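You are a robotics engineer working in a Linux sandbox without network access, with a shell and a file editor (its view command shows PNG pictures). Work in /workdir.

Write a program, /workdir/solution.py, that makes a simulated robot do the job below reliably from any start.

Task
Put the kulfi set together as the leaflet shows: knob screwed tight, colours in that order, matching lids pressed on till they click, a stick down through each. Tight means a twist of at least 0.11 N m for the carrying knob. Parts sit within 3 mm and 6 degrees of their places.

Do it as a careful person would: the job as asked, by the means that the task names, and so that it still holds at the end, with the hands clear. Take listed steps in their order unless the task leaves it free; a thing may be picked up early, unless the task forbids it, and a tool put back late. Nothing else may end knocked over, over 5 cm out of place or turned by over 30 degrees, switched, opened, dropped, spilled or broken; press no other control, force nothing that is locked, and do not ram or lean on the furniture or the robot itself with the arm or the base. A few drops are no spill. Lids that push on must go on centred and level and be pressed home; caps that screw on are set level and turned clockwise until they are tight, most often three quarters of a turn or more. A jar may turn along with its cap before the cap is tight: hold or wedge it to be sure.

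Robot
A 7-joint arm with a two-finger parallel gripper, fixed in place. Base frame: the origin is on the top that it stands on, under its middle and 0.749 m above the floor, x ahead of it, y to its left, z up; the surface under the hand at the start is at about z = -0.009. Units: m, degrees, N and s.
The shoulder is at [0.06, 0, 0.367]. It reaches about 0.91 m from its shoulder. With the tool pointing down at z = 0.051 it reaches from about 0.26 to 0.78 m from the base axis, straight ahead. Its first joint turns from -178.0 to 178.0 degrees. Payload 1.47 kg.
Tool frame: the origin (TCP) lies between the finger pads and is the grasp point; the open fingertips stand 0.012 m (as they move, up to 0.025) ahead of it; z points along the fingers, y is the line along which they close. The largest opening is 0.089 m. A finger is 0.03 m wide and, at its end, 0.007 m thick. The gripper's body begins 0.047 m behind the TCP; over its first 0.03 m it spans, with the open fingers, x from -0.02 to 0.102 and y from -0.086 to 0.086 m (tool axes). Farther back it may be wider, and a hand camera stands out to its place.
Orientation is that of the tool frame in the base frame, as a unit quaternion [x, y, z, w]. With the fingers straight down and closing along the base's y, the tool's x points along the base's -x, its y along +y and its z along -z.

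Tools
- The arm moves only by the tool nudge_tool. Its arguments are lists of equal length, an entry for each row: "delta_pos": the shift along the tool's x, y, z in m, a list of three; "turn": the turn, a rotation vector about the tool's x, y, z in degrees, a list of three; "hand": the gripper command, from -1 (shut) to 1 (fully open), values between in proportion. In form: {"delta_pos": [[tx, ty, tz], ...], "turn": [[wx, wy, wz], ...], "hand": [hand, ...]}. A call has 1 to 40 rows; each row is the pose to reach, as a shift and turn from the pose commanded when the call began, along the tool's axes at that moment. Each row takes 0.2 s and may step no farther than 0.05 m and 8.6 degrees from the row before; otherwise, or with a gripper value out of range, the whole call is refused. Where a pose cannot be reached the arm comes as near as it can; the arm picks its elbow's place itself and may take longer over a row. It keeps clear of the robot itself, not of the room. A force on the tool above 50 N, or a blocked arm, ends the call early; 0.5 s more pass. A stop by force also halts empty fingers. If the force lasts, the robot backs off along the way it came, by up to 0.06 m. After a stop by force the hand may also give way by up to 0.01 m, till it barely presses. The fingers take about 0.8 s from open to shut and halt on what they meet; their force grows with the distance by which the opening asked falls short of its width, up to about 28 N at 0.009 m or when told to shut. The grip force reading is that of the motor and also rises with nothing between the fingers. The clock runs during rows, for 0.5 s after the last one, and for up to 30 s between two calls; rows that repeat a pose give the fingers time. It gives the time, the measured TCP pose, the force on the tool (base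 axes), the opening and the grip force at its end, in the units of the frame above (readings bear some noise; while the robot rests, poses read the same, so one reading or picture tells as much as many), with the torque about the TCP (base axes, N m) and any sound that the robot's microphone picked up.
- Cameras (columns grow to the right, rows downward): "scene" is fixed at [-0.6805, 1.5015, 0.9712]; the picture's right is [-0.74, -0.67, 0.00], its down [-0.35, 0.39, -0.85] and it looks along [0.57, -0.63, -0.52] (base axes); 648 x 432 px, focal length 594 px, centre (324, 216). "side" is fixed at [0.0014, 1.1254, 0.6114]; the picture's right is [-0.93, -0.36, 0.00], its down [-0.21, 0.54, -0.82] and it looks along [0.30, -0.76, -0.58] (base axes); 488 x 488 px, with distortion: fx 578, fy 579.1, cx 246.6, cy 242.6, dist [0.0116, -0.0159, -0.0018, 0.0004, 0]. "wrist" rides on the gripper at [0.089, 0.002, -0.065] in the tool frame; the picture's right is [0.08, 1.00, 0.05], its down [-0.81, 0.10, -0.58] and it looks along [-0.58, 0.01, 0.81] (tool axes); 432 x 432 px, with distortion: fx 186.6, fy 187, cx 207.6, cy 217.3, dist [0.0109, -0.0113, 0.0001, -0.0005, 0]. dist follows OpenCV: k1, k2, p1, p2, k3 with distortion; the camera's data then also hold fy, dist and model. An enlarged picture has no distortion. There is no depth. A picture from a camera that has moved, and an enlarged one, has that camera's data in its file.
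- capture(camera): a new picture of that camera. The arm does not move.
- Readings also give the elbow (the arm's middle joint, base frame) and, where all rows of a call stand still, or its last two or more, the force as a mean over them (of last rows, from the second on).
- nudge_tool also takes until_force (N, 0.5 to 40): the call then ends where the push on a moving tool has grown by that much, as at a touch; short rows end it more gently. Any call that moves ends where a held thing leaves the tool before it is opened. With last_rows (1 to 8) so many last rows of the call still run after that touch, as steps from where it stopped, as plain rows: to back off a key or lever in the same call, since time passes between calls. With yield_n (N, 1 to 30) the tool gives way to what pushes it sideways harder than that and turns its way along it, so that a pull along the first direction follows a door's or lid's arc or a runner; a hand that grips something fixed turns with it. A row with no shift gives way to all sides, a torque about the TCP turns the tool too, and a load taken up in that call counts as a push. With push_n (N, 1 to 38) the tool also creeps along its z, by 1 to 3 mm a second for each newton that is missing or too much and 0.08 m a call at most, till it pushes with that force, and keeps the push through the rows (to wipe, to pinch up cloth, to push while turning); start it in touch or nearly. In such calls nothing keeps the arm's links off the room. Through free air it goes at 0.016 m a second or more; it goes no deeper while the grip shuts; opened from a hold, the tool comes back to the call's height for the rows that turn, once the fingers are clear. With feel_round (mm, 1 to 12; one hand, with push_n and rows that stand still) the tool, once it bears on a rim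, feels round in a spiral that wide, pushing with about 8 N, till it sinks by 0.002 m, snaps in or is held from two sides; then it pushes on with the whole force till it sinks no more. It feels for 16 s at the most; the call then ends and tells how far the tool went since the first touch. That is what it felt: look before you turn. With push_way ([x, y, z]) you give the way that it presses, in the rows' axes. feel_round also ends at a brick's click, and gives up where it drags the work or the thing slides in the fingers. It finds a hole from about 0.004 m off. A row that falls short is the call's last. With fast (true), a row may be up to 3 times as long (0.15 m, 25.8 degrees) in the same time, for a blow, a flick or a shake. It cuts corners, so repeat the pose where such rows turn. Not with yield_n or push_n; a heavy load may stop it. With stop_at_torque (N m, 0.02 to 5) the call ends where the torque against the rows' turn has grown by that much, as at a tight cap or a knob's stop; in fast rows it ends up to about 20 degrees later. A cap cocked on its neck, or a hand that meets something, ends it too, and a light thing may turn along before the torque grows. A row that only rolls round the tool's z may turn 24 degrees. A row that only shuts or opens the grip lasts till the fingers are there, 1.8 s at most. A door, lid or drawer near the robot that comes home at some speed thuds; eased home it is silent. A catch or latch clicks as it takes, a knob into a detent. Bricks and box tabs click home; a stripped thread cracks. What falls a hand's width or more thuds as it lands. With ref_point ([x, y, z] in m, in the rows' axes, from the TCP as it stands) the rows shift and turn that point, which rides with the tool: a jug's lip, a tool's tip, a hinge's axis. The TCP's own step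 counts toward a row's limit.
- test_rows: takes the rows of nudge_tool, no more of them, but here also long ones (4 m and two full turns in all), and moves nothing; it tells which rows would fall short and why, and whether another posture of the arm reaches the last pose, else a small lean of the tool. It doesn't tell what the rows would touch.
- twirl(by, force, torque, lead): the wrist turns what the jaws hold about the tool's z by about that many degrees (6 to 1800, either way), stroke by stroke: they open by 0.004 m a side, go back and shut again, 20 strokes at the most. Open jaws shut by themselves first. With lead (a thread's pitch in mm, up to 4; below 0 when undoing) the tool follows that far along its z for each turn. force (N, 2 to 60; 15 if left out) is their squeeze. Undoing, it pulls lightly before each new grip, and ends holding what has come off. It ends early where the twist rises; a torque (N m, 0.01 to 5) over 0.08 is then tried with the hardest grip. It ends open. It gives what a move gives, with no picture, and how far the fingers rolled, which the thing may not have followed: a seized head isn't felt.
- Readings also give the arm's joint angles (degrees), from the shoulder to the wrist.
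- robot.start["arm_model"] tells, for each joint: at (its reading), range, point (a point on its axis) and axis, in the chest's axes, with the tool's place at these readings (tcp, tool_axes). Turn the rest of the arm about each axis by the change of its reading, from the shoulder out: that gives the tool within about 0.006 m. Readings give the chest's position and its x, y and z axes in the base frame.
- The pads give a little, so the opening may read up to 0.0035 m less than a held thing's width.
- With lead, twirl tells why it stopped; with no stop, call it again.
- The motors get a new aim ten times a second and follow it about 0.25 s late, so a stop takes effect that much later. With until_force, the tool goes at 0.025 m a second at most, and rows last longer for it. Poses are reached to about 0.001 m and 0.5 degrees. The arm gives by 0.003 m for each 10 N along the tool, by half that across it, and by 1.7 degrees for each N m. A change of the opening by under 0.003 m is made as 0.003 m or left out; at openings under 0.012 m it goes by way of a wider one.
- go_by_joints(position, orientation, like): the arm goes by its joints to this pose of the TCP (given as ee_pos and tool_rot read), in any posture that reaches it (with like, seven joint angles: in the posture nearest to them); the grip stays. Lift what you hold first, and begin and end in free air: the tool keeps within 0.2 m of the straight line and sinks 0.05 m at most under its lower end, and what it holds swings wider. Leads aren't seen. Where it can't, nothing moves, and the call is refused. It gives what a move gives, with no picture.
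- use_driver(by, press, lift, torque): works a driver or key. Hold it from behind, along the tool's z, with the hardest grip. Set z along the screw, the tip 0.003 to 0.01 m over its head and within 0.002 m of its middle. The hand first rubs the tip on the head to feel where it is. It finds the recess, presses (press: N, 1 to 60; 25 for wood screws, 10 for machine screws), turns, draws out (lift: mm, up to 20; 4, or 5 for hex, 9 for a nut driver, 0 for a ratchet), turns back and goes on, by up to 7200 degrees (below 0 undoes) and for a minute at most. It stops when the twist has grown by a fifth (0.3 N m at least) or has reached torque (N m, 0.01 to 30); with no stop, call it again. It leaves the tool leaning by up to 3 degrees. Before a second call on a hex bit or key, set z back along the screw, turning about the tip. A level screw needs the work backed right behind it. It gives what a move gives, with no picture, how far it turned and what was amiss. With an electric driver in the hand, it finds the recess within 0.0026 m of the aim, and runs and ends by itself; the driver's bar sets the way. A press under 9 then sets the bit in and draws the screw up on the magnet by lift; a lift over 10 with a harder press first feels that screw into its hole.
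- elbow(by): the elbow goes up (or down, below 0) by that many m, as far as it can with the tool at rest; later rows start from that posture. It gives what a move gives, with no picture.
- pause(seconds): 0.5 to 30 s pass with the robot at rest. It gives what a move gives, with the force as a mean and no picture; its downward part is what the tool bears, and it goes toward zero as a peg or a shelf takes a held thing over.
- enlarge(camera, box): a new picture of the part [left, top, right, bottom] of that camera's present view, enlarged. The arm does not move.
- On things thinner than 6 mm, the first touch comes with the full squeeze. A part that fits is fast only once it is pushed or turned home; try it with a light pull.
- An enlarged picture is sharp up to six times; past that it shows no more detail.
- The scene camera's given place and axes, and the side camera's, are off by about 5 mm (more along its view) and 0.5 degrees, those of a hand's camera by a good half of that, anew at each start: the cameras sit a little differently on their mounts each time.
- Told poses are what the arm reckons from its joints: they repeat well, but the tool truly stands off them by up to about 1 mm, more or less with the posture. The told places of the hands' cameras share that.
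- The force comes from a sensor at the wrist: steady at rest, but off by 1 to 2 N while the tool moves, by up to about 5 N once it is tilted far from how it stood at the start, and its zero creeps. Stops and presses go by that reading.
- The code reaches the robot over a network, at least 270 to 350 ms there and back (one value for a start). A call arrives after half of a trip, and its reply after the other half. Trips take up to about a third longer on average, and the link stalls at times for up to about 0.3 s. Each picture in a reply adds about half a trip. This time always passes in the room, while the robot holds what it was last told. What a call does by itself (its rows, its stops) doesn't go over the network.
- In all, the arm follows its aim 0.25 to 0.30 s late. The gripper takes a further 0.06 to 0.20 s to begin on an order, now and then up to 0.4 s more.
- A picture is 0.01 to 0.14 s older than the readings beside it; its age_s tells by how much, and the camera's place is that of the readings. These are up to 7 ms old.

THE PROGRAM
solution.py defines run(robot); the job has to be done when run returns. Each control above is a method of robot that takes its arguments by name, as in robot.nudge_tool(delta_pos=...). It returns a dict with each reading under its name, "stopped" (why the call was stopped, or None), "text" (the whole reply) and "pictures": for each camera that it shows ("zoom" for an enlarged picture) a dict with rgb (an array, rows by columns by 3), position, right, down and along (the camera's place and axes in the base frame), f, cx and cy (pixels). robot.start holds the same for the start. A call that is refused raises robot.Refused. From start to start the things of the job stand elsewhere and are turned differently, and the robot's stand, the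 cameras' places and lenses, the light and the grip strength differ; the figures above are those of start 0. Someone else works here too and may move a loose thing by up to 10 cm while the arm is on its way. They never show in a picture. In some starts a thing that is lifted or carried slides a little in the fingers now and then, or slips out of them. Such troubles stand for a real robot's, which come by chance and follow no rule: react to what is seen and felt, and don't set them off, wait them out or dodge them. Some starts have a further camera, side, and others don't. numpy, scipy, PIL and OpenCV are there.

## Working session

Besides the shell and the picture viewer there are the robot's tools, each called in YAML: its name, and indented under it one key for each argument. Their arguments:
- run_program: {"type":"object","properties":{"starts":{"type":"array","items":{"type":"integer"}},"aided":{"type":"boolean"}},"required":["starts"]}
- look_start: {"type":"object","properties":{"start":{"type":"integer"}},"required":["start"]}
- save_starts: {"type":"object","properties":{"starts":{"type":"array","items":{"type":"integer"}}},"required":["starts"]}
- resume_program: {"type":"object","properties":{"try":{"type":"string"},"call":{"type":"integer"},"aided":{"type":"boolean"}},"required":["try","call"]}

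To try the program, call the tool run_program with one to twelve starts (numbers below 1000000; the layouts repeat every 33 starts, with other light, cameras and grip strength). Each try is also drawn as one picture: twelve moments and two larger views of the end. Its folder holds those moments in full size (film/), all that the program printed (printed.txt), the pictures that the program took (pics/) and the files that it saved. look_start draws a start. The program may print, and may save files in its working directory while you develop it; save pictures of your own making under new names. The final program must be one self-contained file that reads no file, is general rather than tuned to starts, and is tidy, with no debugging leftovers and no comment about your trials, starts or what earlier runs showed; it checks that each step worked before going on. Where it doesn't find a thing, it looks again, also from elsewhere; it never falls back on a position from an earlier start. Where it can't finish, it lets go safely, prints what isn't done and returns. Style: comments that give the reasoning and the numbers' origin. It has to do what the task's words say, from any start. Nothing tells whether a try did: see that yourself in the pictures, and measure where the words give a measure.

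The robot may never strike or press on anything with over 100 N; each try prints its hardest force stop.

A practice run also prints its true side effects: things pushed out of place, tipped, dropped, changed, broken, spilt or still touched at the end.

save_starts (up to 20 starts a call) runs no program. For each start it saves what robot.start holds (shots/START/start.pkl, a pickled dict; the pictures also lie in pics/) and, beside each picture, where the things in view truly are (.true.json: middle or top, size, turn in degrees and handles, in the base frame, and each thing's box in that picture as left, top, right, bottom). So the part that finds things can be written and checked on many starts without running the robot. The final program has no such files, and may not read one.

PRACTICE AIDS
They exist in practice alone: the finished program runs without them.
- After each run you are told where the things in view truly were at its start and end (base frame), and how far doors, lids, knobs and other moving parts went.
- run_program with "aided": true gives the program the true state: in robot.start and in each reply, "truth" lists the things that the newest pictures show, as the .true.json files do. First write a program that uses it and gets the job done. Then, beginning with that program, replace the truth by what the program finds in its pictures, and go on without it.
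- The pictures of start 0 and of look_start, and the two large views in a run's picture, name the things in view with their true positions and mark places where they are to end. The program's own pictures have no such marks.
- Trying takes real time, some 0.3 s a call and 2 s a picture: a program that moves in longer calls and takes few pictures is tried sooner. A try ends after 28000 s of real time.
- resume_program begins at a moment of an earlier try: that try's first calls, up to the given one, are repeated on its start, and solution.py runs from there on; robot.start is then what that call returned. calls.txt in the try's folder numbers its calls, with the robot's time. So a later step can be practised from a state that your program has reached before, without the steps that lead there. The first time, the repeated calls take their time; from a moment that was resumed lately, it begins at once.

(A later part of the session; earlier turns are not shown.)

```bash
cd /workdir; ls; wc -l src/*; cat dev/mk.sh; cat src/a_*.py src/b_*.py
```

```text
backup
dev
pics
runs
shots
solution.py
src
start0
  105 src/a_geometry.py
  260 src/b_arm.py
   89 src/c_camera.py
  176 src/d_shapes.py
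  229 src/e_fit.py
  212 src/f_scene.py
  150 src/g_plan.py
  418 src/h_job.py
 1639 total
#!/bin/bash
cd /workdir
python3 - "$@" <<'P'
import glob,sys
s='\n\n'.join(open(f).read() for f in sorted(glob.glob('src/*.py')))
for f in sys.argv[1:]: s+=open(f'dev/{f}_tail.py').read()
compile(s,'solution.py','exec'); open('solution.py','w').write(s); print(len(s.splitlines()),'lines')
P
"""Put a kulfi set together as its leaflet shows.

The hand camera sweeps the table, is calibrated on the stand and reads the leaflet.  Then knob,
moulds, lids and sticks are fitted in the leaflet's order.  Each part is measured again right before
it is gripped, and once more in the fingers right before it is set down; each step is checked by
touch, by sound or by sight.

Lengths are in m and angles in degrees, except in the tables marked mm.
"""
import contextlib
import itertools
from collections import Counter
from dataclasses import dataclass, field, replace

import cv2
import numpy as np
from scipy.optimize import least_squares
from scipy.spatial.transform import Rotation

MM = 0.001
UP = np.array([0.0, 0.0, 1.0])


class Setback(Exception):
    """A step did not work out; it may be tried again."""


class Unseen(Setback):
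    """Something is not where it was last seen."""


class Slipped(Unseen):
    """The part has left the fingers."""


# ------------------------------------------------------------------------------------- geometry

def norm(v):
    return np.linalg.norm(v, axis=-1)


def unit(v):
    return v / np.maximum(norm(v), 1e-12)[..., None]


def dot(a, b):
    return np.sum(a * b, axis=-1)


def wrap(angle, period=360):
    return (angle + period / 2) % period - period / 2


def heading(v):
    return np.degrees(np.arctan2(v[..., 1], v[..., 0]))


def toward(angle):
    """The level unit vector with this heading."""
    a = np.radians(angle)
    return np.stack([np.cos(a), np.sin(a), np.zeros_like(a)], axis=-1)


def level(v):
    return v * [1, 1, 0]


def angle_between(a, b):
    return np.degrees(np.arccos(np.clip(dot(unit(a), unit(b)), -1, 1)))


def about(axis, angle):
    """Rotation matrices about "x", "y" or "z", for an angle or an array of angles."""
    a = np.radians(angle)
    k = "xyz".index(axis)
    i, j = (k + 1) % 3, (k + 2) % 3
    rot = np.zeros(np.shape(a) + (3, 3))
    rot[..., k, k] = 1
    rot[..., i, i] = rot[..., j, j] = np.cos(a)
    rot[..., j, i], rot[..., i, j] = np.sin(a), -np.sin(a)
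    return rot


def apply(rot, v):
    return (rot @ np.asarray(v)[..., None])[..., 0]


def inverse(rot):
    return np.swapaxes(rot, -1, -2)


def swing(a, b):
    """The least rotation that takes the direction a to the direction b."""
    return Rotation.from_rotvec(unit(np.cross(a, b)) * angle_between(a, b), degrees=True).as_matrix()


def rotation_vector(rot):
    return Rotation.from_matrix(rot).as_rotvec(degrees=True)


def tool_axes(yaw, lean=0.0):
    """Fingers down, the camera's side heading `yaw`; `lean` swings the fingertips to that side."""
    return about("z", yaw) @ about("x", 180) @ about("y", lean)


# ----------------------------------------------------------------------------------- kinematics

# The links of robot.start["arm_model"] with every joint turned back to zero.  The joints then turn
# about z and y by turns.
SHOULDER = np.array([0.06, 0, 0.367])
UPPER_ARM = np.array([0.0525, 0, 0.293])
FOREARM = np.array([-0.0775, 0, 0.3425])
WRIST_TO_TCP = np.array([-0.076, 0, 0.247])
JOINT_LOW = np.array([-175, -116, -175, -3, -175, -95, -175])
JOINT_HIGH = np.array([175, 118, 175, 181, 175, 178, 175])

# The robot's own stand, triangulated from the fixed cameras: a plate with a pole on it.
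PLATE_LOW, PLATE_HIGH = np.array([-0.14, -0.135, -1]), np.array([0.138, 0.215, 0.1])
POLE = np.array([-0.101, 0.166, 0])
COLUMN_RADIUS = 0.063
PLATE_CORNERS = np.array([(-0.14, -0.135, 0.1), (0.138, -0.135, 0.1), (0.138, 0.215, 0.1), (-0.14, 0.215, 0.1)])
ROBOT_EDGES = np.concatenate(
    [*np.linspace(PLATE_CORNERS, np.roll(PLATE_CORNERS, 1, axis=0), 30)]
    + [level(SHOULDER) + z * UP + COLUMN_RADIUS * toward(np.arange(-150, 151, 15)) for z in np.arange(0.12, 0.43, 0.03)])

# The wrist stands 76 mm beside the tool's axis.  Usually it is on the shoulder's side (family 0),
# and the folded elbow then keeps an upright tool 0.215 m from the first joint.  With the wrist
# turned to the far side the tool comes in to 0.14 m.  Families 1 to 4 are those postures, by the
# signs of joints 5 and 2.  Straight moves stay within a family.
FAMILIES = 5
WRIST_SIDE = np.array([0, 1, 1, -1, -1])
UNFIT = 1000.0      # the cost of what cannot be done


def forward(joints):
    """For joint angles (..., 7): the TCP, the tool's axes, and the places of the elbow, of its
    housing (70 mm to one side) and of the wrist."""
    q = np.moveaxis(joints, -1, 0)
    upper = about("z", q[0]) @ about("y", q[1]) @ about("z", q[2])
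    fore = upper @ about("y", q[3])
    hand = fore @ about("z", q[4]) @ about("y", q[5])
    elbow = SHOULDER + upper @ UPPER_ARM
    wrist = elbow + fore @ FOREARM
    limbs = np.stack([elbow, elbow - 0.07 * upper[..., 1], wrist])
    return wrist + hand @ WRIST_TO_TCP, hand @ about("z", q[6] + 180), limbs


def postures(pos, rot):
    """Joint angles (..., n, 7) that reach the poses, NaN where there are none.

    The last joint is tried in steps.  That fixes the wrist's centre; its distance from the shoulder
    gives the elbow's angle, its direction joints 5 and 6, and the shoulder makes up the rest.
    """
    def pitch(v):
        return np.degrees(np.arctan2(v[..., 0], v[..., 2]))

    q7 = np.arange(-170.0, 171, 10)
    wrist = rot[..., None, :, :] @ about("z", 180 - q7)
    centre = apply(inverse(wrist), pos[..., None, :] - SHOULDER) - WRIST_TO_TCP
    a, b = norm(UPPER_ARM), norm(FOREARM)
    with np.errstate(invalid="ignore"):
        bend = np.degrees(np.arccos((dot(centre, centre) - a * a - b * b) / (2 * a * b)))
        q4 = bend + pitch(UPPER_ARM) - pitch(FOREARM)
        span = about("y", -q4) @ UPPER_ARM + FOREARM
        twist = np.degrees(np.arcsin(-centre[..., 1] / span[..., 0]))
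    found = []
    for q5 in (twist, wrap(180 - twist)):
        q6 = wrap(pitch(apply(about("z", -q5), span)) - pitch(centre))
        upper = wrist @ about("y", -q6) @ about("z", -q5) @ about("y", -q4)
        for sign in (1, -1):
            q1, q3 = heading(sign * upper[..., 2]), heading(sign * upper[..., 2, :] * [-1, 1, 1])
            q2 = sign * angle_between(upper[..., 2], UP)
            found.append(np.stack([q1, q2, q3, q4, q5, q6, q7 + 0 * q4], axis=-1))
    return np.concatenate(found, axis=-2)


def family(joints):
    return np.where(abs(joints[..., 4]) <= 90, 0, 1 + (joints[..., 1] > 0) + 2 * (joints[..., 4] < 0))


def robot_room(points):
    """How far points are from the robot's plate, pole and column."""
    plate = np.maximum(PLATE_LOW - points, points - PLATE_HIGH).max(axis=-1)
    column = np.maximum(norm(level(points - SHOULDER)) - COLUMN_RADIUS, points[..., 2] - 0.43)
    return np.min([plate, column, norm(level(points) - POLE) - 0.04], axis=0)


def arm_room(joints):
    """How far the elbow and the wrist stay from the pole, and the hand from the shoulder."""
    pos, rot, limbs = forward(joints)
    housing = SHOULDER + 0.055 * toward(joints[..., 0] + 90)
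    hand = pos - 0.08 * rot[..., 2] - housing
    return np.minimum(norm(level(limbs) - POLE).min(axis=0) - 0.115, np.maximum(norm(level(hand)), hand[..., 2]) - 0.155)


def strain(joints):
    """How awkward postures are: near the joints' ends, twisted, or with the elbow hanging low."""
    spare = np.minimum(joints - JOINT_LOW, JOINT_HIGH - joints)
    spare[..., 3] = np.minimum(spare[..., 3], joints[..., 3] - 30)      # the elbow is straight at 23
    cost = np.sum(np.maximum(1 - spare / 30, 0) ** 3, axis=-1) * 4
    cost += np.sin(np.radians(joints[..., 4])) ** 2
    cost += np.maximum(abs(joints[..., 1]) - 60, 0) / 40
    room = arm_room(joints)
    cost += np.maximum(1 - room / 0.04, 0)
    possible = (spare.min(axis=-1) > 3) & (room > 0)
    possible &= (family(joints) > 0) | (abs(joints[..., 2]) <= 90) & (joints[..., 5] > 0)
    return np.where(possible, cost, UNFIT)


def easiest(pos, rot):
    """For each family, the strain (..., FAMILIES) and the joint angles of its easiest posture."""
    joints = postures(pos, rot)
    member = family(joints)[..., None, :] == np.arange(FAMILIES)[:, None]
    cost = np.where(member, strain(joints)[..., None, :], UNFIT)
    return cost.min(axis=-1), np.take_along_axis(joints, cost.argmin(axis=-1)[..., None], axis=-2)


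def effort(start, goal):
    """What a change of posture costs; turning the wrist to its other side is a wide swing."""
    turned = abs(WRIST_SIDE[family(start)] - WRIST_SIDE[family(goal)])
    return np.nan_to_num(abs(goal - start) @ [1, 0, 1, 0, 0, 0, 0.2]) / 400 + 0.7 * turned


# ------------------------------------------------------------------------------------------ arm

FULL_GAP = 0.089


def finger_reach(gap):
    """How far the fingertips stand ahead of the TCP.  They swing on 52 mm links, which gives the
    stated 0.012 m when open and 0.025 m at the most."""
    return 0.025 - 0.052 + np.sqrt(0.052 ** 2 - (gap / 2 - 0.01) ** 2)


class Arm:
    """Moves the robot in the base frame and keeps its latest readings."""

    def __init__(self, robot):
        self.robot = robot
        self.held_width = None      # the opening at which a part is held
        self.heard = ""
        self.read(robot.start)
        self.gap = self.opening     # the opening asked
        self.aim, self.aim_rot = self.pos, self.rot     # the pose asked, from which rows count

    def read(self, reply):
        self.pos = np.array(reply["ee_pos"])
        self.rot = Rotation.from_quat(reply["tool_rot"]).as_matrix()
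        self.joints = np.array(reply["joint angles"])
        self.force = np.array(reply.get("mean force", reply["force"]))
        self.moment = np.array(reply["moment"])
        self.opening = reply["finger_gap"]
        self.heard += str(reply.get("heard", ""))

    def check_hold(self, stop=None):
        if self.held_width and (self.opening < self.held_width - 2 * MM or "left the tool" in str(stop)):
            self.held_width = None
            raise Slipped("it slipped out of the fingers")

    def rows(self, shifts, turns):
        hand = float(np.clip(2 * self.gap / FULL_GAP - 1, -1, 1))
        return dict(delta_pos=np.asarray(shifts, float).tolist(),
                    turn=np.asarray(turns, float).tolist(), hand=[hand] * len(shifts))

    def nudge(self, shift, turn, count, still=0, **options):
        """Shift and turn in the tool's axes.  Tells whether a stop asked for in `options` came."""
        share = np.minimum(np.arange(1, count + still + 1) / count, 1)[:, None]
        start, way = self.aim, self.aim_rot @ shift
        reply = self.robot.nudge_tool(**self.rows(share * shift, share * turn), **options)
        self.read(reply)
        stop = reply["stopped"] or ""
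        short = "out of reach" in reply["text"]
        if "row's line" in stop:
            self.aim = start + unit(way) * dot(self.pos - start, unit(way))
        elif stop or short:
            self.aim, self.aim_rot = self.pos, self.rot
        else:
            self.aim = start + way
            self.aim_rot = self.aim_rot @ Rotation.from_rotvec(turn, degrees=True).as_matrix()
        self.check_hold(stop)
        if short or stop and "asked" not in stop:
            raise Setback(stop or "the arm fell short of a pose")
        return bool(stop)

    def move(self, pos, rot=None, step=0.04, still=0, **options):
        """Go in a straight line, `step` per row, and stand there for `still` rows."""
        shift = (pos - self.aim) @ self.aim_rot
        turn = np.zeros(3) if rot is None else rotation_vector(self.aim_rot.T @ rot)
        count = int(np.clip(np.ceil(max(norm(shift) / step, norm(turn) / 8)), 1, 40 - still))
        return self.nudge(shift, turn, count, still, **options)

    def feel(self, pos, rot=None, force=3.0, step=0.002):
        """Go slowly toward `pos`; tells whether the tool met something on the way."""
        return self.move(pos, rot, step, until_force=force)

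    def roll(self, angle, step=20, advance=0.0, still=0, **options):
        """Turn about the tool's z, clockwise as the hand sees it, `step` per row."""
        return self.nudge(advance * UP, angle * UP, int(abs(angle) / step) + 1, still, **options)

    def set_gap(self, gap):
        self.gap, self.held_width = gap, None
        self.move(self.aim, still=1)

    def rest(self):
        """Let the arm's swaying die down, so that pictures and readings agree."""
        self.read(self.robot.pause(seconds=0.5))
        self.check_hold()

    def reaches(self, places, rot):
        """Whether straight moves through these places are within reach from the present posture."""
        turns = [rotation_vector(self.aim_rot.T @ rot)] * len(places)
        reply = self.robot.test_rows(**self.rows((np.array(places) - self.aim) @ self.aim_rot, turns))
        return "fall short" not in reply["text"]

    def swing_to(self, joints, halvings=6):
        """Go straight in joint space, in pieces short enough for go_by_joints to take."""
        path, rots, _ = forward(np.linspace(self.joints, joints, 13))
        reply = None
        if norm(path - np.linspace(path[0], path[-1], 13)).max() < 0.12:
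            with contextlib.suppress(self.robot.Refused):
                reply = self.robot.go_by_joints(position=path[-1].tolist(), like=joints.tolist(),
                                                orientation=Rotation.from_matrix(rots[-1]).as_quat().tolist())
        if reply is None:
            if not halvings:
                raise Setback("the arm finds no way there")
            self.swing_to((self.joints + joints) / 2, halvings - 1)
            self.swing_to(joints, halvings - 1)
            return
        self.read(reply)
        self.aim, self.aim_rot = (self.pos, self.rot) if reply["stopped"] else (path[-1], rots[-1])
        self.check_hold(reply["stopped"])
        if reply["stopped"]:
            raise Setback(reply["stopped"])

    def detour(self, goal, outline, room):
        """A posture to pass on the way to `goal`, or None where the direct way is clear.

        `outline` are points of the hand and its load in the tool frame; `room` gives the clearance
        of points in the base frame.
        """
        share = np.linspace(0, 1, 9)[:, None, None]
        offsets = np.random.default_rng(0).normal(size=(400, 7)) * np.linspace(0, 25, 400)[:, None]
        vias = np.clip((self.joints + goal) / 2 + offsets, JOINT_LOW + 3, JOINT_HIGH - 3)
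        paths = np.concatenate([self.joints + share * (vias - self.joints), vias + share * (goal - vias)])
        pos, rot, _ = forward(paths)
        clear = np.minimum(room(pos[..., None, :] + outline @ inverse(rot)).min(axis=-1), arm_room(paths))
        lack = np.maximum(min(0, clear[0, 0] - 0.005, clear[-1, 0] - 0.005) - clear.min(axis=0), 0)
        best = np.argmin(50 * lack + norm(np.diff(pos, axis=0)).sum(axis=0) + norm(offsets) / 100)
        return vias[best] if lack[0] > lack[best] else None

    def travel(self, goal, outline, room):
        """Go through free air to the posture `goal`."""
        legs = [goal]
        if WRIST_SIDE[family(self.joints)] != WRIST_SIDE[family(goal)]:
            # The wrist turns over with the hand in line with the forearm.  Drawn back and raised, the
            # hand then stays within 0.4 m of the shoulder; facing left, the elbow misses the pole.
            facing = np.clip(heading(self.pos - SHOULDER), 15, 80)
            legs = [np.array([facing, -70, 0, 150, q[4], 0, q[6]]) for q in (self.joints, goal)] + legs
        for leg in legs:
            via = self.detour(leg, outline, room)
            if via is not None:
                self.swing_to(via)
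            self.swing_to(leg)
```

```bash
cd /workdir; cat src/c_*.py src/d_*.py src/e_*.py
```

```text
# --------------------------------------------------------------------------------------- camera

def edge_field(rgb):
    """The edges' direction at each pixel as (cos, sin) of twice its normal's angle.

    Its length is near 1 on any clear edge, faint or strong, and near 0 on grain and plain faces, so
    that neither the light nor the colours count.
    """
    smooth = cv2.GaussianBlur(rgb.astype(np.float32), (0, 0), 0.8)
    gx, gy = (cv2.Scharr(smooth, -1, *order, scale=1 / 32) for order in ((1, 0), (0, 1)))
    xx, yy, xy = dot(gx, gx), dot(gy, gy), dot(gx, gy)
    return np.dstack([xx - yy, 2 * xy]) / (xx + yy + 6.0 ** 2)[..., None]


def sample(image, pixels):
    """The image's values at pixels (..., 2), 0 outside."""
    flat = np.asarray(pixels, np.float32).reshape(-1, 2)
    padded = np.resize(flat, (len(flat) // 1024 + 1, 1024, 2))      # remap takes no very long rows
    values = cv2.remap(image, padded, None, cv2.INTER_LINEAR).reshape(-1, *image.shape[2:])
    return values[:len(flat)].reshape(pixels.shape[:-1] + image.shape[2:])


class View:
    """An enlarged picture from the hand camera, and where it was taken from."""

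    def __init__(self, picture, mount_error):
        self.rgb = picture["rgb"]
        self.focal = picture["f"]
        self.centre = np.array([picture["cx"], picture["cy"]]) - 0.5    # to the pixels' middles
        self.told_eye = np.array(picture["position"])
        self.told_axes = np.array([picture["right"], picture["down"], picture["along"]]).T
        self.smooth = cv2.GaussianBlur(self.rgb.astype(np.float32), (0, 0), 0.7)
        self.edges = edge_field(self.rgb)
        self.correct(mount_error)

    def correct(self, mount_error):
        """Allow for the camera's shift (m) and turn on its bracket, both in its own axes."""
        self.mount_error = mount_error
        self.eye = self.told_eye + self.told_axes @ mount_error[:3]
        self.axes = self.told_axes @ Rotation.from_rotvec(mount_error[3:], degrees=True).as_matrix()

    def project(self, points):
        local = (points - self.eye) @ self.axes
        return self.centre + self.focal * local[..., :2] / np.maximum(local[..., 2:], 1e-3)

    def inside(self, pixels):
        return np.all((pixels > 3) & (pixels < np.array(self.rgb.shape[1::-1]) - 4), axis=-1)

    def trace(self, points, tangents):
        """Pixels of points on curves, and the curves' normals in the picture."""
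        pixels = self.project(points)
        return pixels, unit(self.project(points + 1e-4 * tangents) - pixels)[..., ::-1] * [1, -1]

    def pixels_per_m(self, point):
        return self.focal / max((point - self.eye) @ self.axes[:, 2], 0.02)


class Camera:
    """The camera on the hand."""

    # The open fingers come into view 44 degrees from the tool's z, and the narrowest lens ends 7
    # degrees the other way; this is the middle of what lies between.
    GAZE = about("y", -18) @ UP

    def __init__(self, robot, arm):
        self.robot, self.arm = robot, arm
        picture = robot.capture(camera="wrist")["pictures"]["wrist"]
        self.lens = View(picture, np.zeros(6))
        self.place = (self.lens.eye - arm.pos) @ arm.rot
        self.axes = arm.rot.T @ self.lens.axes
        self.mount_error = np.zeros(6)

    def zoom(self, target, radius):
        """An enlarged picture of the ball round `target`."""
        arm, size = self.arm, np.array(self.lens.rgb.shape[1::-1])
        local = ((target - arm.pos) @ arm.rot - self.place) @ self.axes
        rim = local + radius * toward(np.arange(0, 360, 30)) @ swing(UP, local).T
        pixels = self.lens.centre + self.lens.focal * rim[:, :2] / np.maximum(rim[:, 2:], 1e-3)
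        low, high = np.clip(pixels.min(axis=0), 0, size), np.clip(pixels.max(axis=0), 0, size)
        half = np.clip((high - low).max() / 2, size.min() / 12, size.min() / 2 - 1)     # sixfold at most
        middle = np.clip((low + high) / 2, half + 0.5, size - half - 0.5)
        reply = self.robot.enlarge(camera="wrist", box=[*(middle - half).tolist(), *(middle + half).tolist()])
        return View(reply["pictures"]["zoom"], self.mount_error)

    def standpoint(self, target, rot, distance):
        """Where the TCP has to be for the camera to gaze at `target` from this distance."""
        return target - rot @ (self.place + distance * self.GAZE)


# --------------------------------------------------------------------------------------- shapes

WHOLE, NEAR, FAR = 0, 1, -1     # which part of a rim stands out, as seen from the eye
BARE = -np.inf


@dataclass(eq=False)
class Shape:
    """A kind of thing at scale 1, in mm from the middle of its foot."""
    name: str
    rims: list = ()         # level circles, the plainest first: middle, radius, the part that shows
    profile: list = ()      # its round body: radius and height, from the bottom up
    lines: list = ()        # straight edges: their two ends
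    blanks: list = ()       # shapes that would show if its edges ran on where they should end

    def outline(self, eye):
        """Points on the edges that show from `eye`, and the edges' directions there."""
        points, tangents = [np.empty((0, 3))], [np.empty((0, 3))]
        for centre, radius, part in self.rims:
            spokes = toward(np.linspace(0, 360, int(10 * radius ** 0.5), endpoint=False))
            rim = centre + radius * spokes
            shows = part * dot(eye - rim, spokes) >= 0
            points.append(rim[shows])
            tangents.append(np.cross(UP, spokes[shows]))
        lines = [np.array(ends, float) for ends in self.lines]
        for (r0, z0), (r1, z1) in zip(self.profile, self.profile[1:]):
            cosine = (r0 + (r1 - r0) * (eye[2] - z0) / max(z1 - z0, 1e-6)) / max(norm(level(eye)), 1e-6)
            if abs(cosine) < 1:
                for spoke in toward(heading(eye) + np.degrees(np.arccos(cosine)) * np.array([1, -1])):
                    lines.append((r0 * spoke + z0 * UP, r1 * spoke + z1 * UP))
        for a, b in lines:
            points.append(np.linspace(a, b, int(2 + 2 * norm(b - a) ** 0.5))[1:-1])
            tangents.append(np.broadcast_to(unit(b - a), points[-1].shape))
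        points, tangents = np.concatenate(points), np.concatenate(tangents)
        shows = ~self.hides(points, eye)
        return points[shows], tangents[shows]

    def hides(self, points, eye):
        """Whether its body stands between these points on it and the eye."""
        rays = points + np.geomspace(1, 50, 12)[:, None, None] * unit(eye - points)
        radii, heights = np.transpose(self.profile or [(0, 0)])
        return (norm(level(rays)) < np.interp(rays[..., 2], heights, radii, 0, 0) - 0.05).any(axis=0)


@dataclass(eq=False)
class Thing:
    """A shape at a place."""
    shape: Shape
    foot: np.ndarray
    scale: float = 1.0
    rot: np.ndarray = field(default_factory=lambda: np.eye(3))
    colour: str = ""
    sunk: float = BARE      # up to this height (mm) it is hidden in what holds it
    match: float = 0.0      # the share of its outline that the pictures bore out

    @property
    def name(self):
        return f"{self.colour} {self.shape.name}".strip()

    @property
    def axis(self):
        return self.rot[:, 2]

    @property
    def head(self):
        """The middle of its plainest rim."""
        return self.point(self.shape.rims[0][0])

    @property
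    def middle(self):
        return self.rim_points().mean(axis=0)

    @property
    def tilt(self):
        return angle_between(self.axis, UP)

    @property
    def lying(self):
        return self.tilt > 45

    @property
    def waist(self):
        return self.point(HANDLING[self.shape].waist * UP)

    @property
    def width(self):
        return self.scale * MM * HANDLING[self.shape].width

    def same(self, other):
        """Whether two sightings are of one part; two parts of a kind are never this close."""
        return other.shape is self.shape and norm(other.middle - self.middle) < 0.02

    def point(self, local):
        return self.foot + self.scale * MM * np.asarray(local) @ self.rot.T

    def local(self, point):
        return (point - self.foot) @ self.rot / (self.scale * MM)

    def moved(self, shift, rot=np.eye(3), pivot=np.zeros(3)):
        return replace(self, foot=pivot + shift + rot @ (self.foot - pivot), rot=rot @ self.rot)

    def outline(self, view):
        points, tangents = self.shape.outline(self.local(view.eye))
        return points[points[:, 2] > self.sunk], tangents[points[:, 2] > self.sunk]

    def rim_points(self):
        spokes = toward(np.arange(0, 360, 15))
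        circles = [rim[:2] for rim in self.shape.rims] + [(z * UP, radius) for radius, z in self.shape.profile[1:-1]]
        return self.point(np.concatenate([centre + radius * spokes for centre, radius in circles]))


# All measures were taken from close views.  The set comes in sizes some percent apart, all of its
# parts alike, so one scale is found from the stand.
RINGS = 64.3 * toward(np.arange(0, 360, 60))
RING = Shape("ring", [(65.8 * UP, 24.5, WHOLE), (65.8 * UP, 20.9, FAR), (62.3 * UP, 19.6, FAR), (64.3 * UP, 19.6, NEAR)])
STAND = Shape("stand", [(7.5 * UP, 89.5, WHOLE), (111.7 * UP, 6.8, WHOLE), (123.8 * UP, 2.4, FAR)]
              + [(ring + centre, radius, part) for ring in RINGS for centre, radius, part in RING.rims],
              [(6.8, 70), (6.8, 111.7)])
KNOB = Shape("knob", [(31.8 * UP, 15.75, WHOLE), (36 * UP, 11.8, WHOLE), (18.9 * UP, 15.75, WHOLE), (0 * UP, 9, WHOLE)],
             [(9, 0), (9, 13), (15.75, 18.9), (15.75, 31.8), (11.8, 36)])
MOULD = Shape("mould", [(98 * UP, 20.1, WHOLE), (96.7 * UP, 22, FAR), (0 * UP, 12.9, WHOLE)],
              [(12.9, 0), (22, 88.5), (22, 96.7)])
LID = Shape("lid", [(11 * UP, 25.45, WHOLE), (0 * UP, 25.45, WHOLE), (22.5 * UP, 7, WHOLE), (22.5 * UP, 5.45, WHOLE)],
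            [(25.45, 0), (25.45, 11), (7, 11), (7, 22.5)])
STICK = Shape("stick", [(151 * UP, 1.9, WHOLE), (0 * UP, 1.9, WHOLE)], [(2.4, z) for z in np.linspace(1.5, 149.5, 7)],
              blanks=[Shape("", profile=[(2.4, z), (2.4, z + 25)]) for z in (-25, 151)])

HOLES = np.array([(x, y, 34) for x in (0, -45.3, 45.3) for y in (-17.1, 17.1)])
HOLE_DEPTH = 30
BLOCK_TOP = [(-59.2, -31.1, 34), (59.2, -31.1, 34), (59.2, 31.1, 34), (-59.2, 31.1, 34)]
BLOCK = Shape("block", [(hole, 3.6, NEAR) for hole in HOLES], lines=list(zip(BLOCK_TOP, np.roll(BLOCK_TOP, 1, axis=0))))

# The leaflet: x runs to the reader's right and y up the sheet, which leans back.
LEAFLET_SLOPE = about("x", 60)
LEAFLET_ROWS = (3, 11, 98, 186, 273, 305)
LEAFLET = Shape("leaflet", lines=[((-200, y, 0), (200, y, 0)) for y in LEAFLET_ROWS]
                + [((x, 11, 0), (x, 273, 0)) for x in (-210, -201, -67, 67, 201, 210)])
BLANK_PAPER = [(x, y, 0) for x in (-85, -50, 50, 85) for y in (45, 135, 235)]
STEP_MOULDS = [[(118, 240, 0), (151, 227, 0)], [(-153, 144, 0), (-116, 153, 0)], [(1, 154, 0), (-1, 132, 0)]]
FROM_ABOVE = (135, 48, 0) + 25 * toward(np.arange(0, 360, 60))


@dataclass
class Handling:
    """How a part is gripped and where it goes, in mm."""
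    waist: float        # the height at which the pads bear on it
    width: float        # its width there
    depth: float        # how far the fingertips go past that
    squeeze: float      # how far under that width the fingers are told to go
    lift: float         # how high the hand hovers over it, and lifts it straight
    seat: float         # its foot's height over the foot of what carries it
    entry: float        # how deep it goes into or over that
    play: float         # how far off the middle it still goes in
    fallen: float       # the tilt at which it comes to rest after a fall, in degrees


# The thin moulds get about 15 N; the other parts are solid where they are gripped.
HANDLING = {
    KNOB: Handling(waist=25, width=31.2, depth=12, squeeze=10, lift=75, seat=117.7, entry=6.1, play=0.8, fallen=71),
    MOULD: Handling(waist=92, width=44, depth=12, squeeze=5.5, lift=115, seat=8, entry=58, play=2, fallen=84),
    LID: Handling(waist=18, width=14.2, depth=5, squeeze=10, lift=70, seat=91.3, entry=6.7, play=1.5, fallen=0),
    STICK: Handling(waist=134, width=4.8, depth=6, squeeze=10, lift=70, seat=-87, entry=110, play=2.5, fallen=90)}


def seat_on(stack, shape):
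    """A part of this shape as it sits when it has just been set on the stack.

    A stack is the stand or a ring, with the colour that it takes, and then the parts fitted on it.
    """
    handling, carrier = HANDLING[shape], stack[-1]
    foot = carrier.point((handling.seat + handling.entry) * UP) - carrier.scale * MM * handling.entry * UP
    return Thing(shape, foot, carrier.scale, colour="" if shape is STICK else stack[0].colour,
                 sunk=handling.entry if shape in (MOULD, STICK) else BARE)


NEXT_PART = {STAND: KNOB, RING: MOULD, MOULD: LID, LID: STICK}
# ------------------------------------------------------------------------- fitting to pictures

def agreement(view, pixels, normals):
    """Near 1 where the picture has an edge with this normal, near 0 where it has none."""
    return dot(sample(view.edges, pixels), toward(2 * heading(normals))[..., :2])


def match(thing, views):
    """The share of the thing's outline that the pictures bear out."""
    def trace(shape, view):
        points, tangents = replace(thing, shape=shape).outline(view)
        return view.trace(thing.point(points), tangents @ thing.rot.T)

    total, seen = 0, 0
    for view in views:
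        pixels, normals = trace(thing.shape, view)
        total += agreement(view, pixels, normals).sum()
        if thing.lying:
            total -= sum(agreement(view, *trace(blank, view)).clip(0).sum() for blank in thing.shape.blanks)
        seen += view.inside(pixels).sum()
    return total / max(seen, len(pixels))


def best_pose(thing, views, feet, rots, thinning=1):
    """The thing in that one of many poses which the pictures bear out best."""
    feet, rots = np.broadcast_arrays(feet[..., None, :], inverse(rots))
    total = 0
    for view in views:
        points, tangents = (part[::thinning] for part in thing.outline(view))
        places = feet[..., :1, :] + thing.scale * MM * points @ rots
        total += agreement(view, *view.trace(places, tangents @ rots)).sum(axis=-1)
    best = np.unravel_index(total.argmax(), total.shape)
    return replace(thing, foot=feet[best][0], rot=rots[best].T)


def nearest_edges(view, pixels, normals, reach):
    """How far along each normal the likeliest edge within `reach` pixels lies, and if there is one."""
    pixels, normals = pixels[:, None], normals[:, None]
    steps = np.arange(-reach - 1.5, reach + 1.6, 0.5)
    profile = sample(view.smooth, pixels + steps[:, None] * normals)
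    slope = norm(profile[:, 3:] - profile[:, :-3])
    before, here, after = slope[:, :-2], slope[:, 1:-1], slope[:, 2:]
    vertex = (before - after) / np.minimum(before - 2 * here + after, -1e-6)
    steps = steps[1:-4] + 0.75 + 0.25 * np.clip(vertex, -1, 1)
    along = agreement(view, pixels + steps[..., None] * normals, normals)
    appeal = ((here > before) & (here >= after) & (along > 0.15)) * along * here ** 0.5 * np.exp(-(steps / reach) ** 2)
    return steps[np.arange(len(steps)), appeal.argmax(axis=1)], (appeal * view.inside(pixels)).any(axis=1)


def fit(guess, views, shift, turn=0, scale=0, mount=0, axes=np.eye(3), pivot=None, reach=10 * MM, start=0):
    """The thing's pose that lays its outline on the pictures' edges.

    `shift`, `turn` (both along `axes`) and `scale` tell how far off the guess may be, and `mount`
    the same for the camera's mount, which is then corrected in the views; 0 holds a value fixed.
    Edges are sought within `reach` of the outline at first, then ever more narrowly.
    """
    spread = np.concatenate([np.broadcast_to(s, n) for s, n in ((shift, 3), (turn, 3), (scale, 1), (mount, 6))])
    pivot = guess.foot if pivot is None else pivot
    free = np.eye(13)[spread > 0]

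    def posed(change):
        x = change * spread
        if np.any(mount):
            for view in views:
                view.correct(x[7:])
        thing = guess.moved(axes @ x[:3], Rotation.from_rotvec(axes @ x[3:6], degrees=True).as_matrix(), pivot)
        return replace(thing, scale=guess.scale * (1 + x[6]))

    change = np.zeros(13) + start
    for narrowing in 0.8 ** np.arange(14):
        system, wanted = [np.eye(len(free))], [-free @ change]
        for view in views:
            thing = posed(change)
            points, tangents = thing.outline(view)
            pixels, normals = view.trace(thing.point(points), tangents @ thing.rot.T)
            width = max(narrowing * reach * view.pixels_per_m(pivot), 2)
            offsets, found = nearest_edges(view, pixels, normals, width)
            # An edge's error is taken as half the search's width; those far off count ever less.
            weight = found / np.hypot(width / 2, 0.7 * offsets)
            moves = [dot(view.project(posed(change + 0.01 * way).point(points)) - pixels, normals) for way in free]
            system.append(100 * np.transpose(moves) * weight[:, None])
            wanted.append(offsets * weight)
        change = change + np.linalg.lstsq(np.concatenate(system), np.concatenate(wanted), rcond=None)[0] @ free
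    thing = posed(change)
    return replace(thing, match=match(thing, views))


def fit_widely(guess, views, tries, **spreads):
    """The best of several fits from scattered starts: a single one may settle on wrong edges."""
    starts = np.random.default_rng(0).normal(size=(tries, 13)) * np.linspace(0, 2, tries)[:, None]
    return max((fit(guess, views, start=start, **spreads) for start in starts), key=lambda thing: thing.match)


def fit_held(guess, view, rot):
    """A part as it sits in the fingers: it can slide and turn between the flat pads."""
    fits = [fit_widely(guess, [view], 6, shift=(slide, 0.5 * MM, slide), turn=(0.5, turn, 0.5), axes=rot,
                       pivot=guess.waist, reach=4 * MM) for slide, turn in ((2 * MM, 3), (4 * MM, 6))]
    return max(fits, key=lambda thing: thing.match)


def fit_held_stick(guess, view, rot):
    """A stick slides and turns in the plane in which the camera lies, so only its ends tell by how much."""
    def posed(slide, turn):
        return stick.moved(-MM * slide * stick.axis).moved(0, rot @ about("y", turn) @ rot.T, stick.waist)

    def ends(thing):
        along = (view.project(thing.rim_points()) - start) @ way
        return np.array([along.max(), -along.min()])

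    def first_edge(sign, contrast):
        profile = sample(view.smooth, start + sign * np.arange(0, 400, 0.25)[:, None] * way)
        slope = norm(profile[4:] - profile[:-4])
        return (np.argmax((slope[:-1] > contrast) & (slope[:-1] > slope[1:])) + 2) / 4

    stick = fit(guess, [view], (0, 0.5 * MM, 0), (0.5, 0, 0), axes=rot, pivot=guess.waist, reach=2 * MM)
    start = view.project(stick.point(100 * UP))
    way = unit(view.project(stick.foot) - start)
    moved = np.array([first_edge(1, 9), first_edge(-1, 20)]) - ends(stick)
    rates = np.array([ends(posed(1, 0)), ends(posed(0, 1))]) - ends(stick)
    # The foot shows to a pixel, the top in the fingers' shade to about four, and either may be
    # mistaken.  Mostly the stick has neither slid (mm) nor turned.
    changes = np.array(list(itertools.product(np.arange(-3, 18, 0.5), np.arange(-15, 15, 0.1))))
    doubt = np.log1p(((changes @ rates - moved) / (1, 4)) ** 2) + 0.6 * np.log1p((changes / (1.5, 0.4)) ** 2)
    stick = posed(*changes[doubt.sum(axis=1).argmin()])
    return replace(stick, match=match(stick, [view]))


# ----------------------------------------------------------------------- searching the pictures

PLAN_STEP = 1.5 * MM        # about a pixel of the sweep's pictures


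class Plan:
    """The views' edges laid onto a level square round `middle`.  What lies at that height has its
    true shape there and the same place in all views; the rest is blurred."""

    def __init__(self, views, middle, half):
        ticks = np.arange(-half, half, PLAN_STEP)
        self.points = middle + np.stack(np.meshgrid(ticks, ticks, [0]), axis=-1)[:, :, 0]
        total, weights = np.zeros((len(ticks), len(ticks), 2)), 0.02
        for view in views:
            if view.inside(view.project(self.points[::8, ::8])).any():
                pixels = view.project(self.points)
                blur = 0.4 * PLAN_STEP * view.focal / (view.eye[2] - middle[2])
                # Steep views count most: they are the sharpest, and the least is hidden from them.
                weight = view.inside(pixels)[..., None] * unit(view.eye - self.points)[..., 2:] ** 4
                total += weight * edge_field(sample(cv2.GaussianBlur(view.rgb, (0, 0), blur), pixels))
                weights += weight
        self.edges = (total / weights).astype(np.float32)

    def score(self, points, tangents):
        """How well the edges bear out this curve when it is centred on each of the plan's points."""
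        cells = np.round(points[:, 1::-1] / PLAN_STEP).astype(int)
        half = abs(cells).max()
        kernel = np.zeros((2 * half + 1, 2 * half + 1, 2), np.float32)
        np.add.at(kernel, tuple((cells + half).T), -toward(2 * heading(tangents))[:, :2] / len(cells))
        return sum(cv2.filter2D(self.edges[..., k], -1, kernel[..., k], borderType=cv2.BORDER_CONSTANT) for k in (0, 1))

    def find(self, curves, least=0.2):
        """Where any of the curves shows, the clearest first: the place and the curve's index."""
        best, which = np.float32(0), 0
        for k, curve in enumerate(curves):
            score = self.score(*curve)
            best, which = np.maximum(best, score), np.where(score > best, k, which)
        top = (best >= cv2.dilate(best, np.ones((21, 21)))) & (best > least)
        order = np.argsort(-best[top])
        return list(zip(self.points[top][order], which[top][order]))


def circle(radius):
    spokes = toward(np.arange(360))
    return radius * spokes, np.cross(UP, spokes)


def spot(shape, views, ground, half, scales):
    """Guesses at upright things of this shape that stand round the point `ground`, the best first."""
    centre, radius, _ = shape.rims[0]
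    plan = Plan(views, ground + np.mean(scales) * MM * centre, half)
    found = plan.find([circle(scale * MM * radius) for scale in scales])
    return [Thing(shape, place - scales[k] * MM * centre, scales[k]) for place, k in found]


def spot_fallen(shape, views, ground, half, scale):
    """Guesses at fallen parts of this shape that lie round the point `ground`, the best first."""
    tilt = HANDLING[shape].fallen
    part = Thing(shape, np.zeros(3), scale, about("y", tilt))
    part = part.moved(-part.middle)
    eye = part.local(0.5 * UP)
    points, tangents = shape.outline(eye)
    for blank in shape.blanks:      # laid crosswise, they count against an edge that runs on
        beyond = blank.outline(eye)[0]
        points, tangents = np.concatenate([points, beyond]), np.concatenate([tangents, 0 * beyond + (0, 1, 0)])
    points, tangents = part.point(points), tangents @ part.rot.T
    # From one heading to the next, its ends move by a plan step or two.
    count = int(np.sin(np.radians(tilt)) * np.pi * norm(points).max() / PLAN_STEP) | 1
    turns = about("z", np.linspace(0, 360, count, endpoint=False))
    plan = Plan(views, ground - part.rim_points()[:, 2].min() * UP, half)
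    found = plan.find([(points @ turn.T, tangents @ turn.T) for turn in turns])
    return [part.moved(place, turns[k]) for place, k in found]


def clearest(views, point, count=3):
    """The views that show `point` best: well inside the picture, and from steeply above."""
    def merit(view):
        inside = view.inside(view.project(point + 0.03 * toward(np.arange(0, 360, 45)))).mean()
        return inside * unit(view.eye - point)[2]

    return sorted(views, key=merit, reverse=True)[:count]


# --------------------------------------------------------------------------------------- colours

HUES = {"yellow": 44, "green": 93, "pink": -22}


def tint(thing, spots, radius, views):
    """The mean colour round these spots of a thing."""
    points = thing.point(np.reshape(spots, (-1, 1, 3)) + radius * toward(np.arange(0, 360, 30)))
    found = [sample(view.smooth, view.project(points))[view.inside(view.project(points))] for view in views]
    return np.concatenate(found + [np.ones((1, 3))]).mean(axis=0)


def colour_name(rgb):
    """Which of the set's colours this is, with white paper as (1, 1, 1); "" for none of them."""
    chroma = rgb @ toward(np.array([0, 120, 240])) / rgb.max()
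    if norm(chroma) < 0.25 and rgb.max() < 0.7:
        return "black"
    name = min(HUES, key=lambda name: abs(wrap(HUES[name] - heading(chroma))))
    return name if norm(chroma) > 0.15 and abs(wrap(HUES[name] - heading(chroma))) < 35 else ""
```

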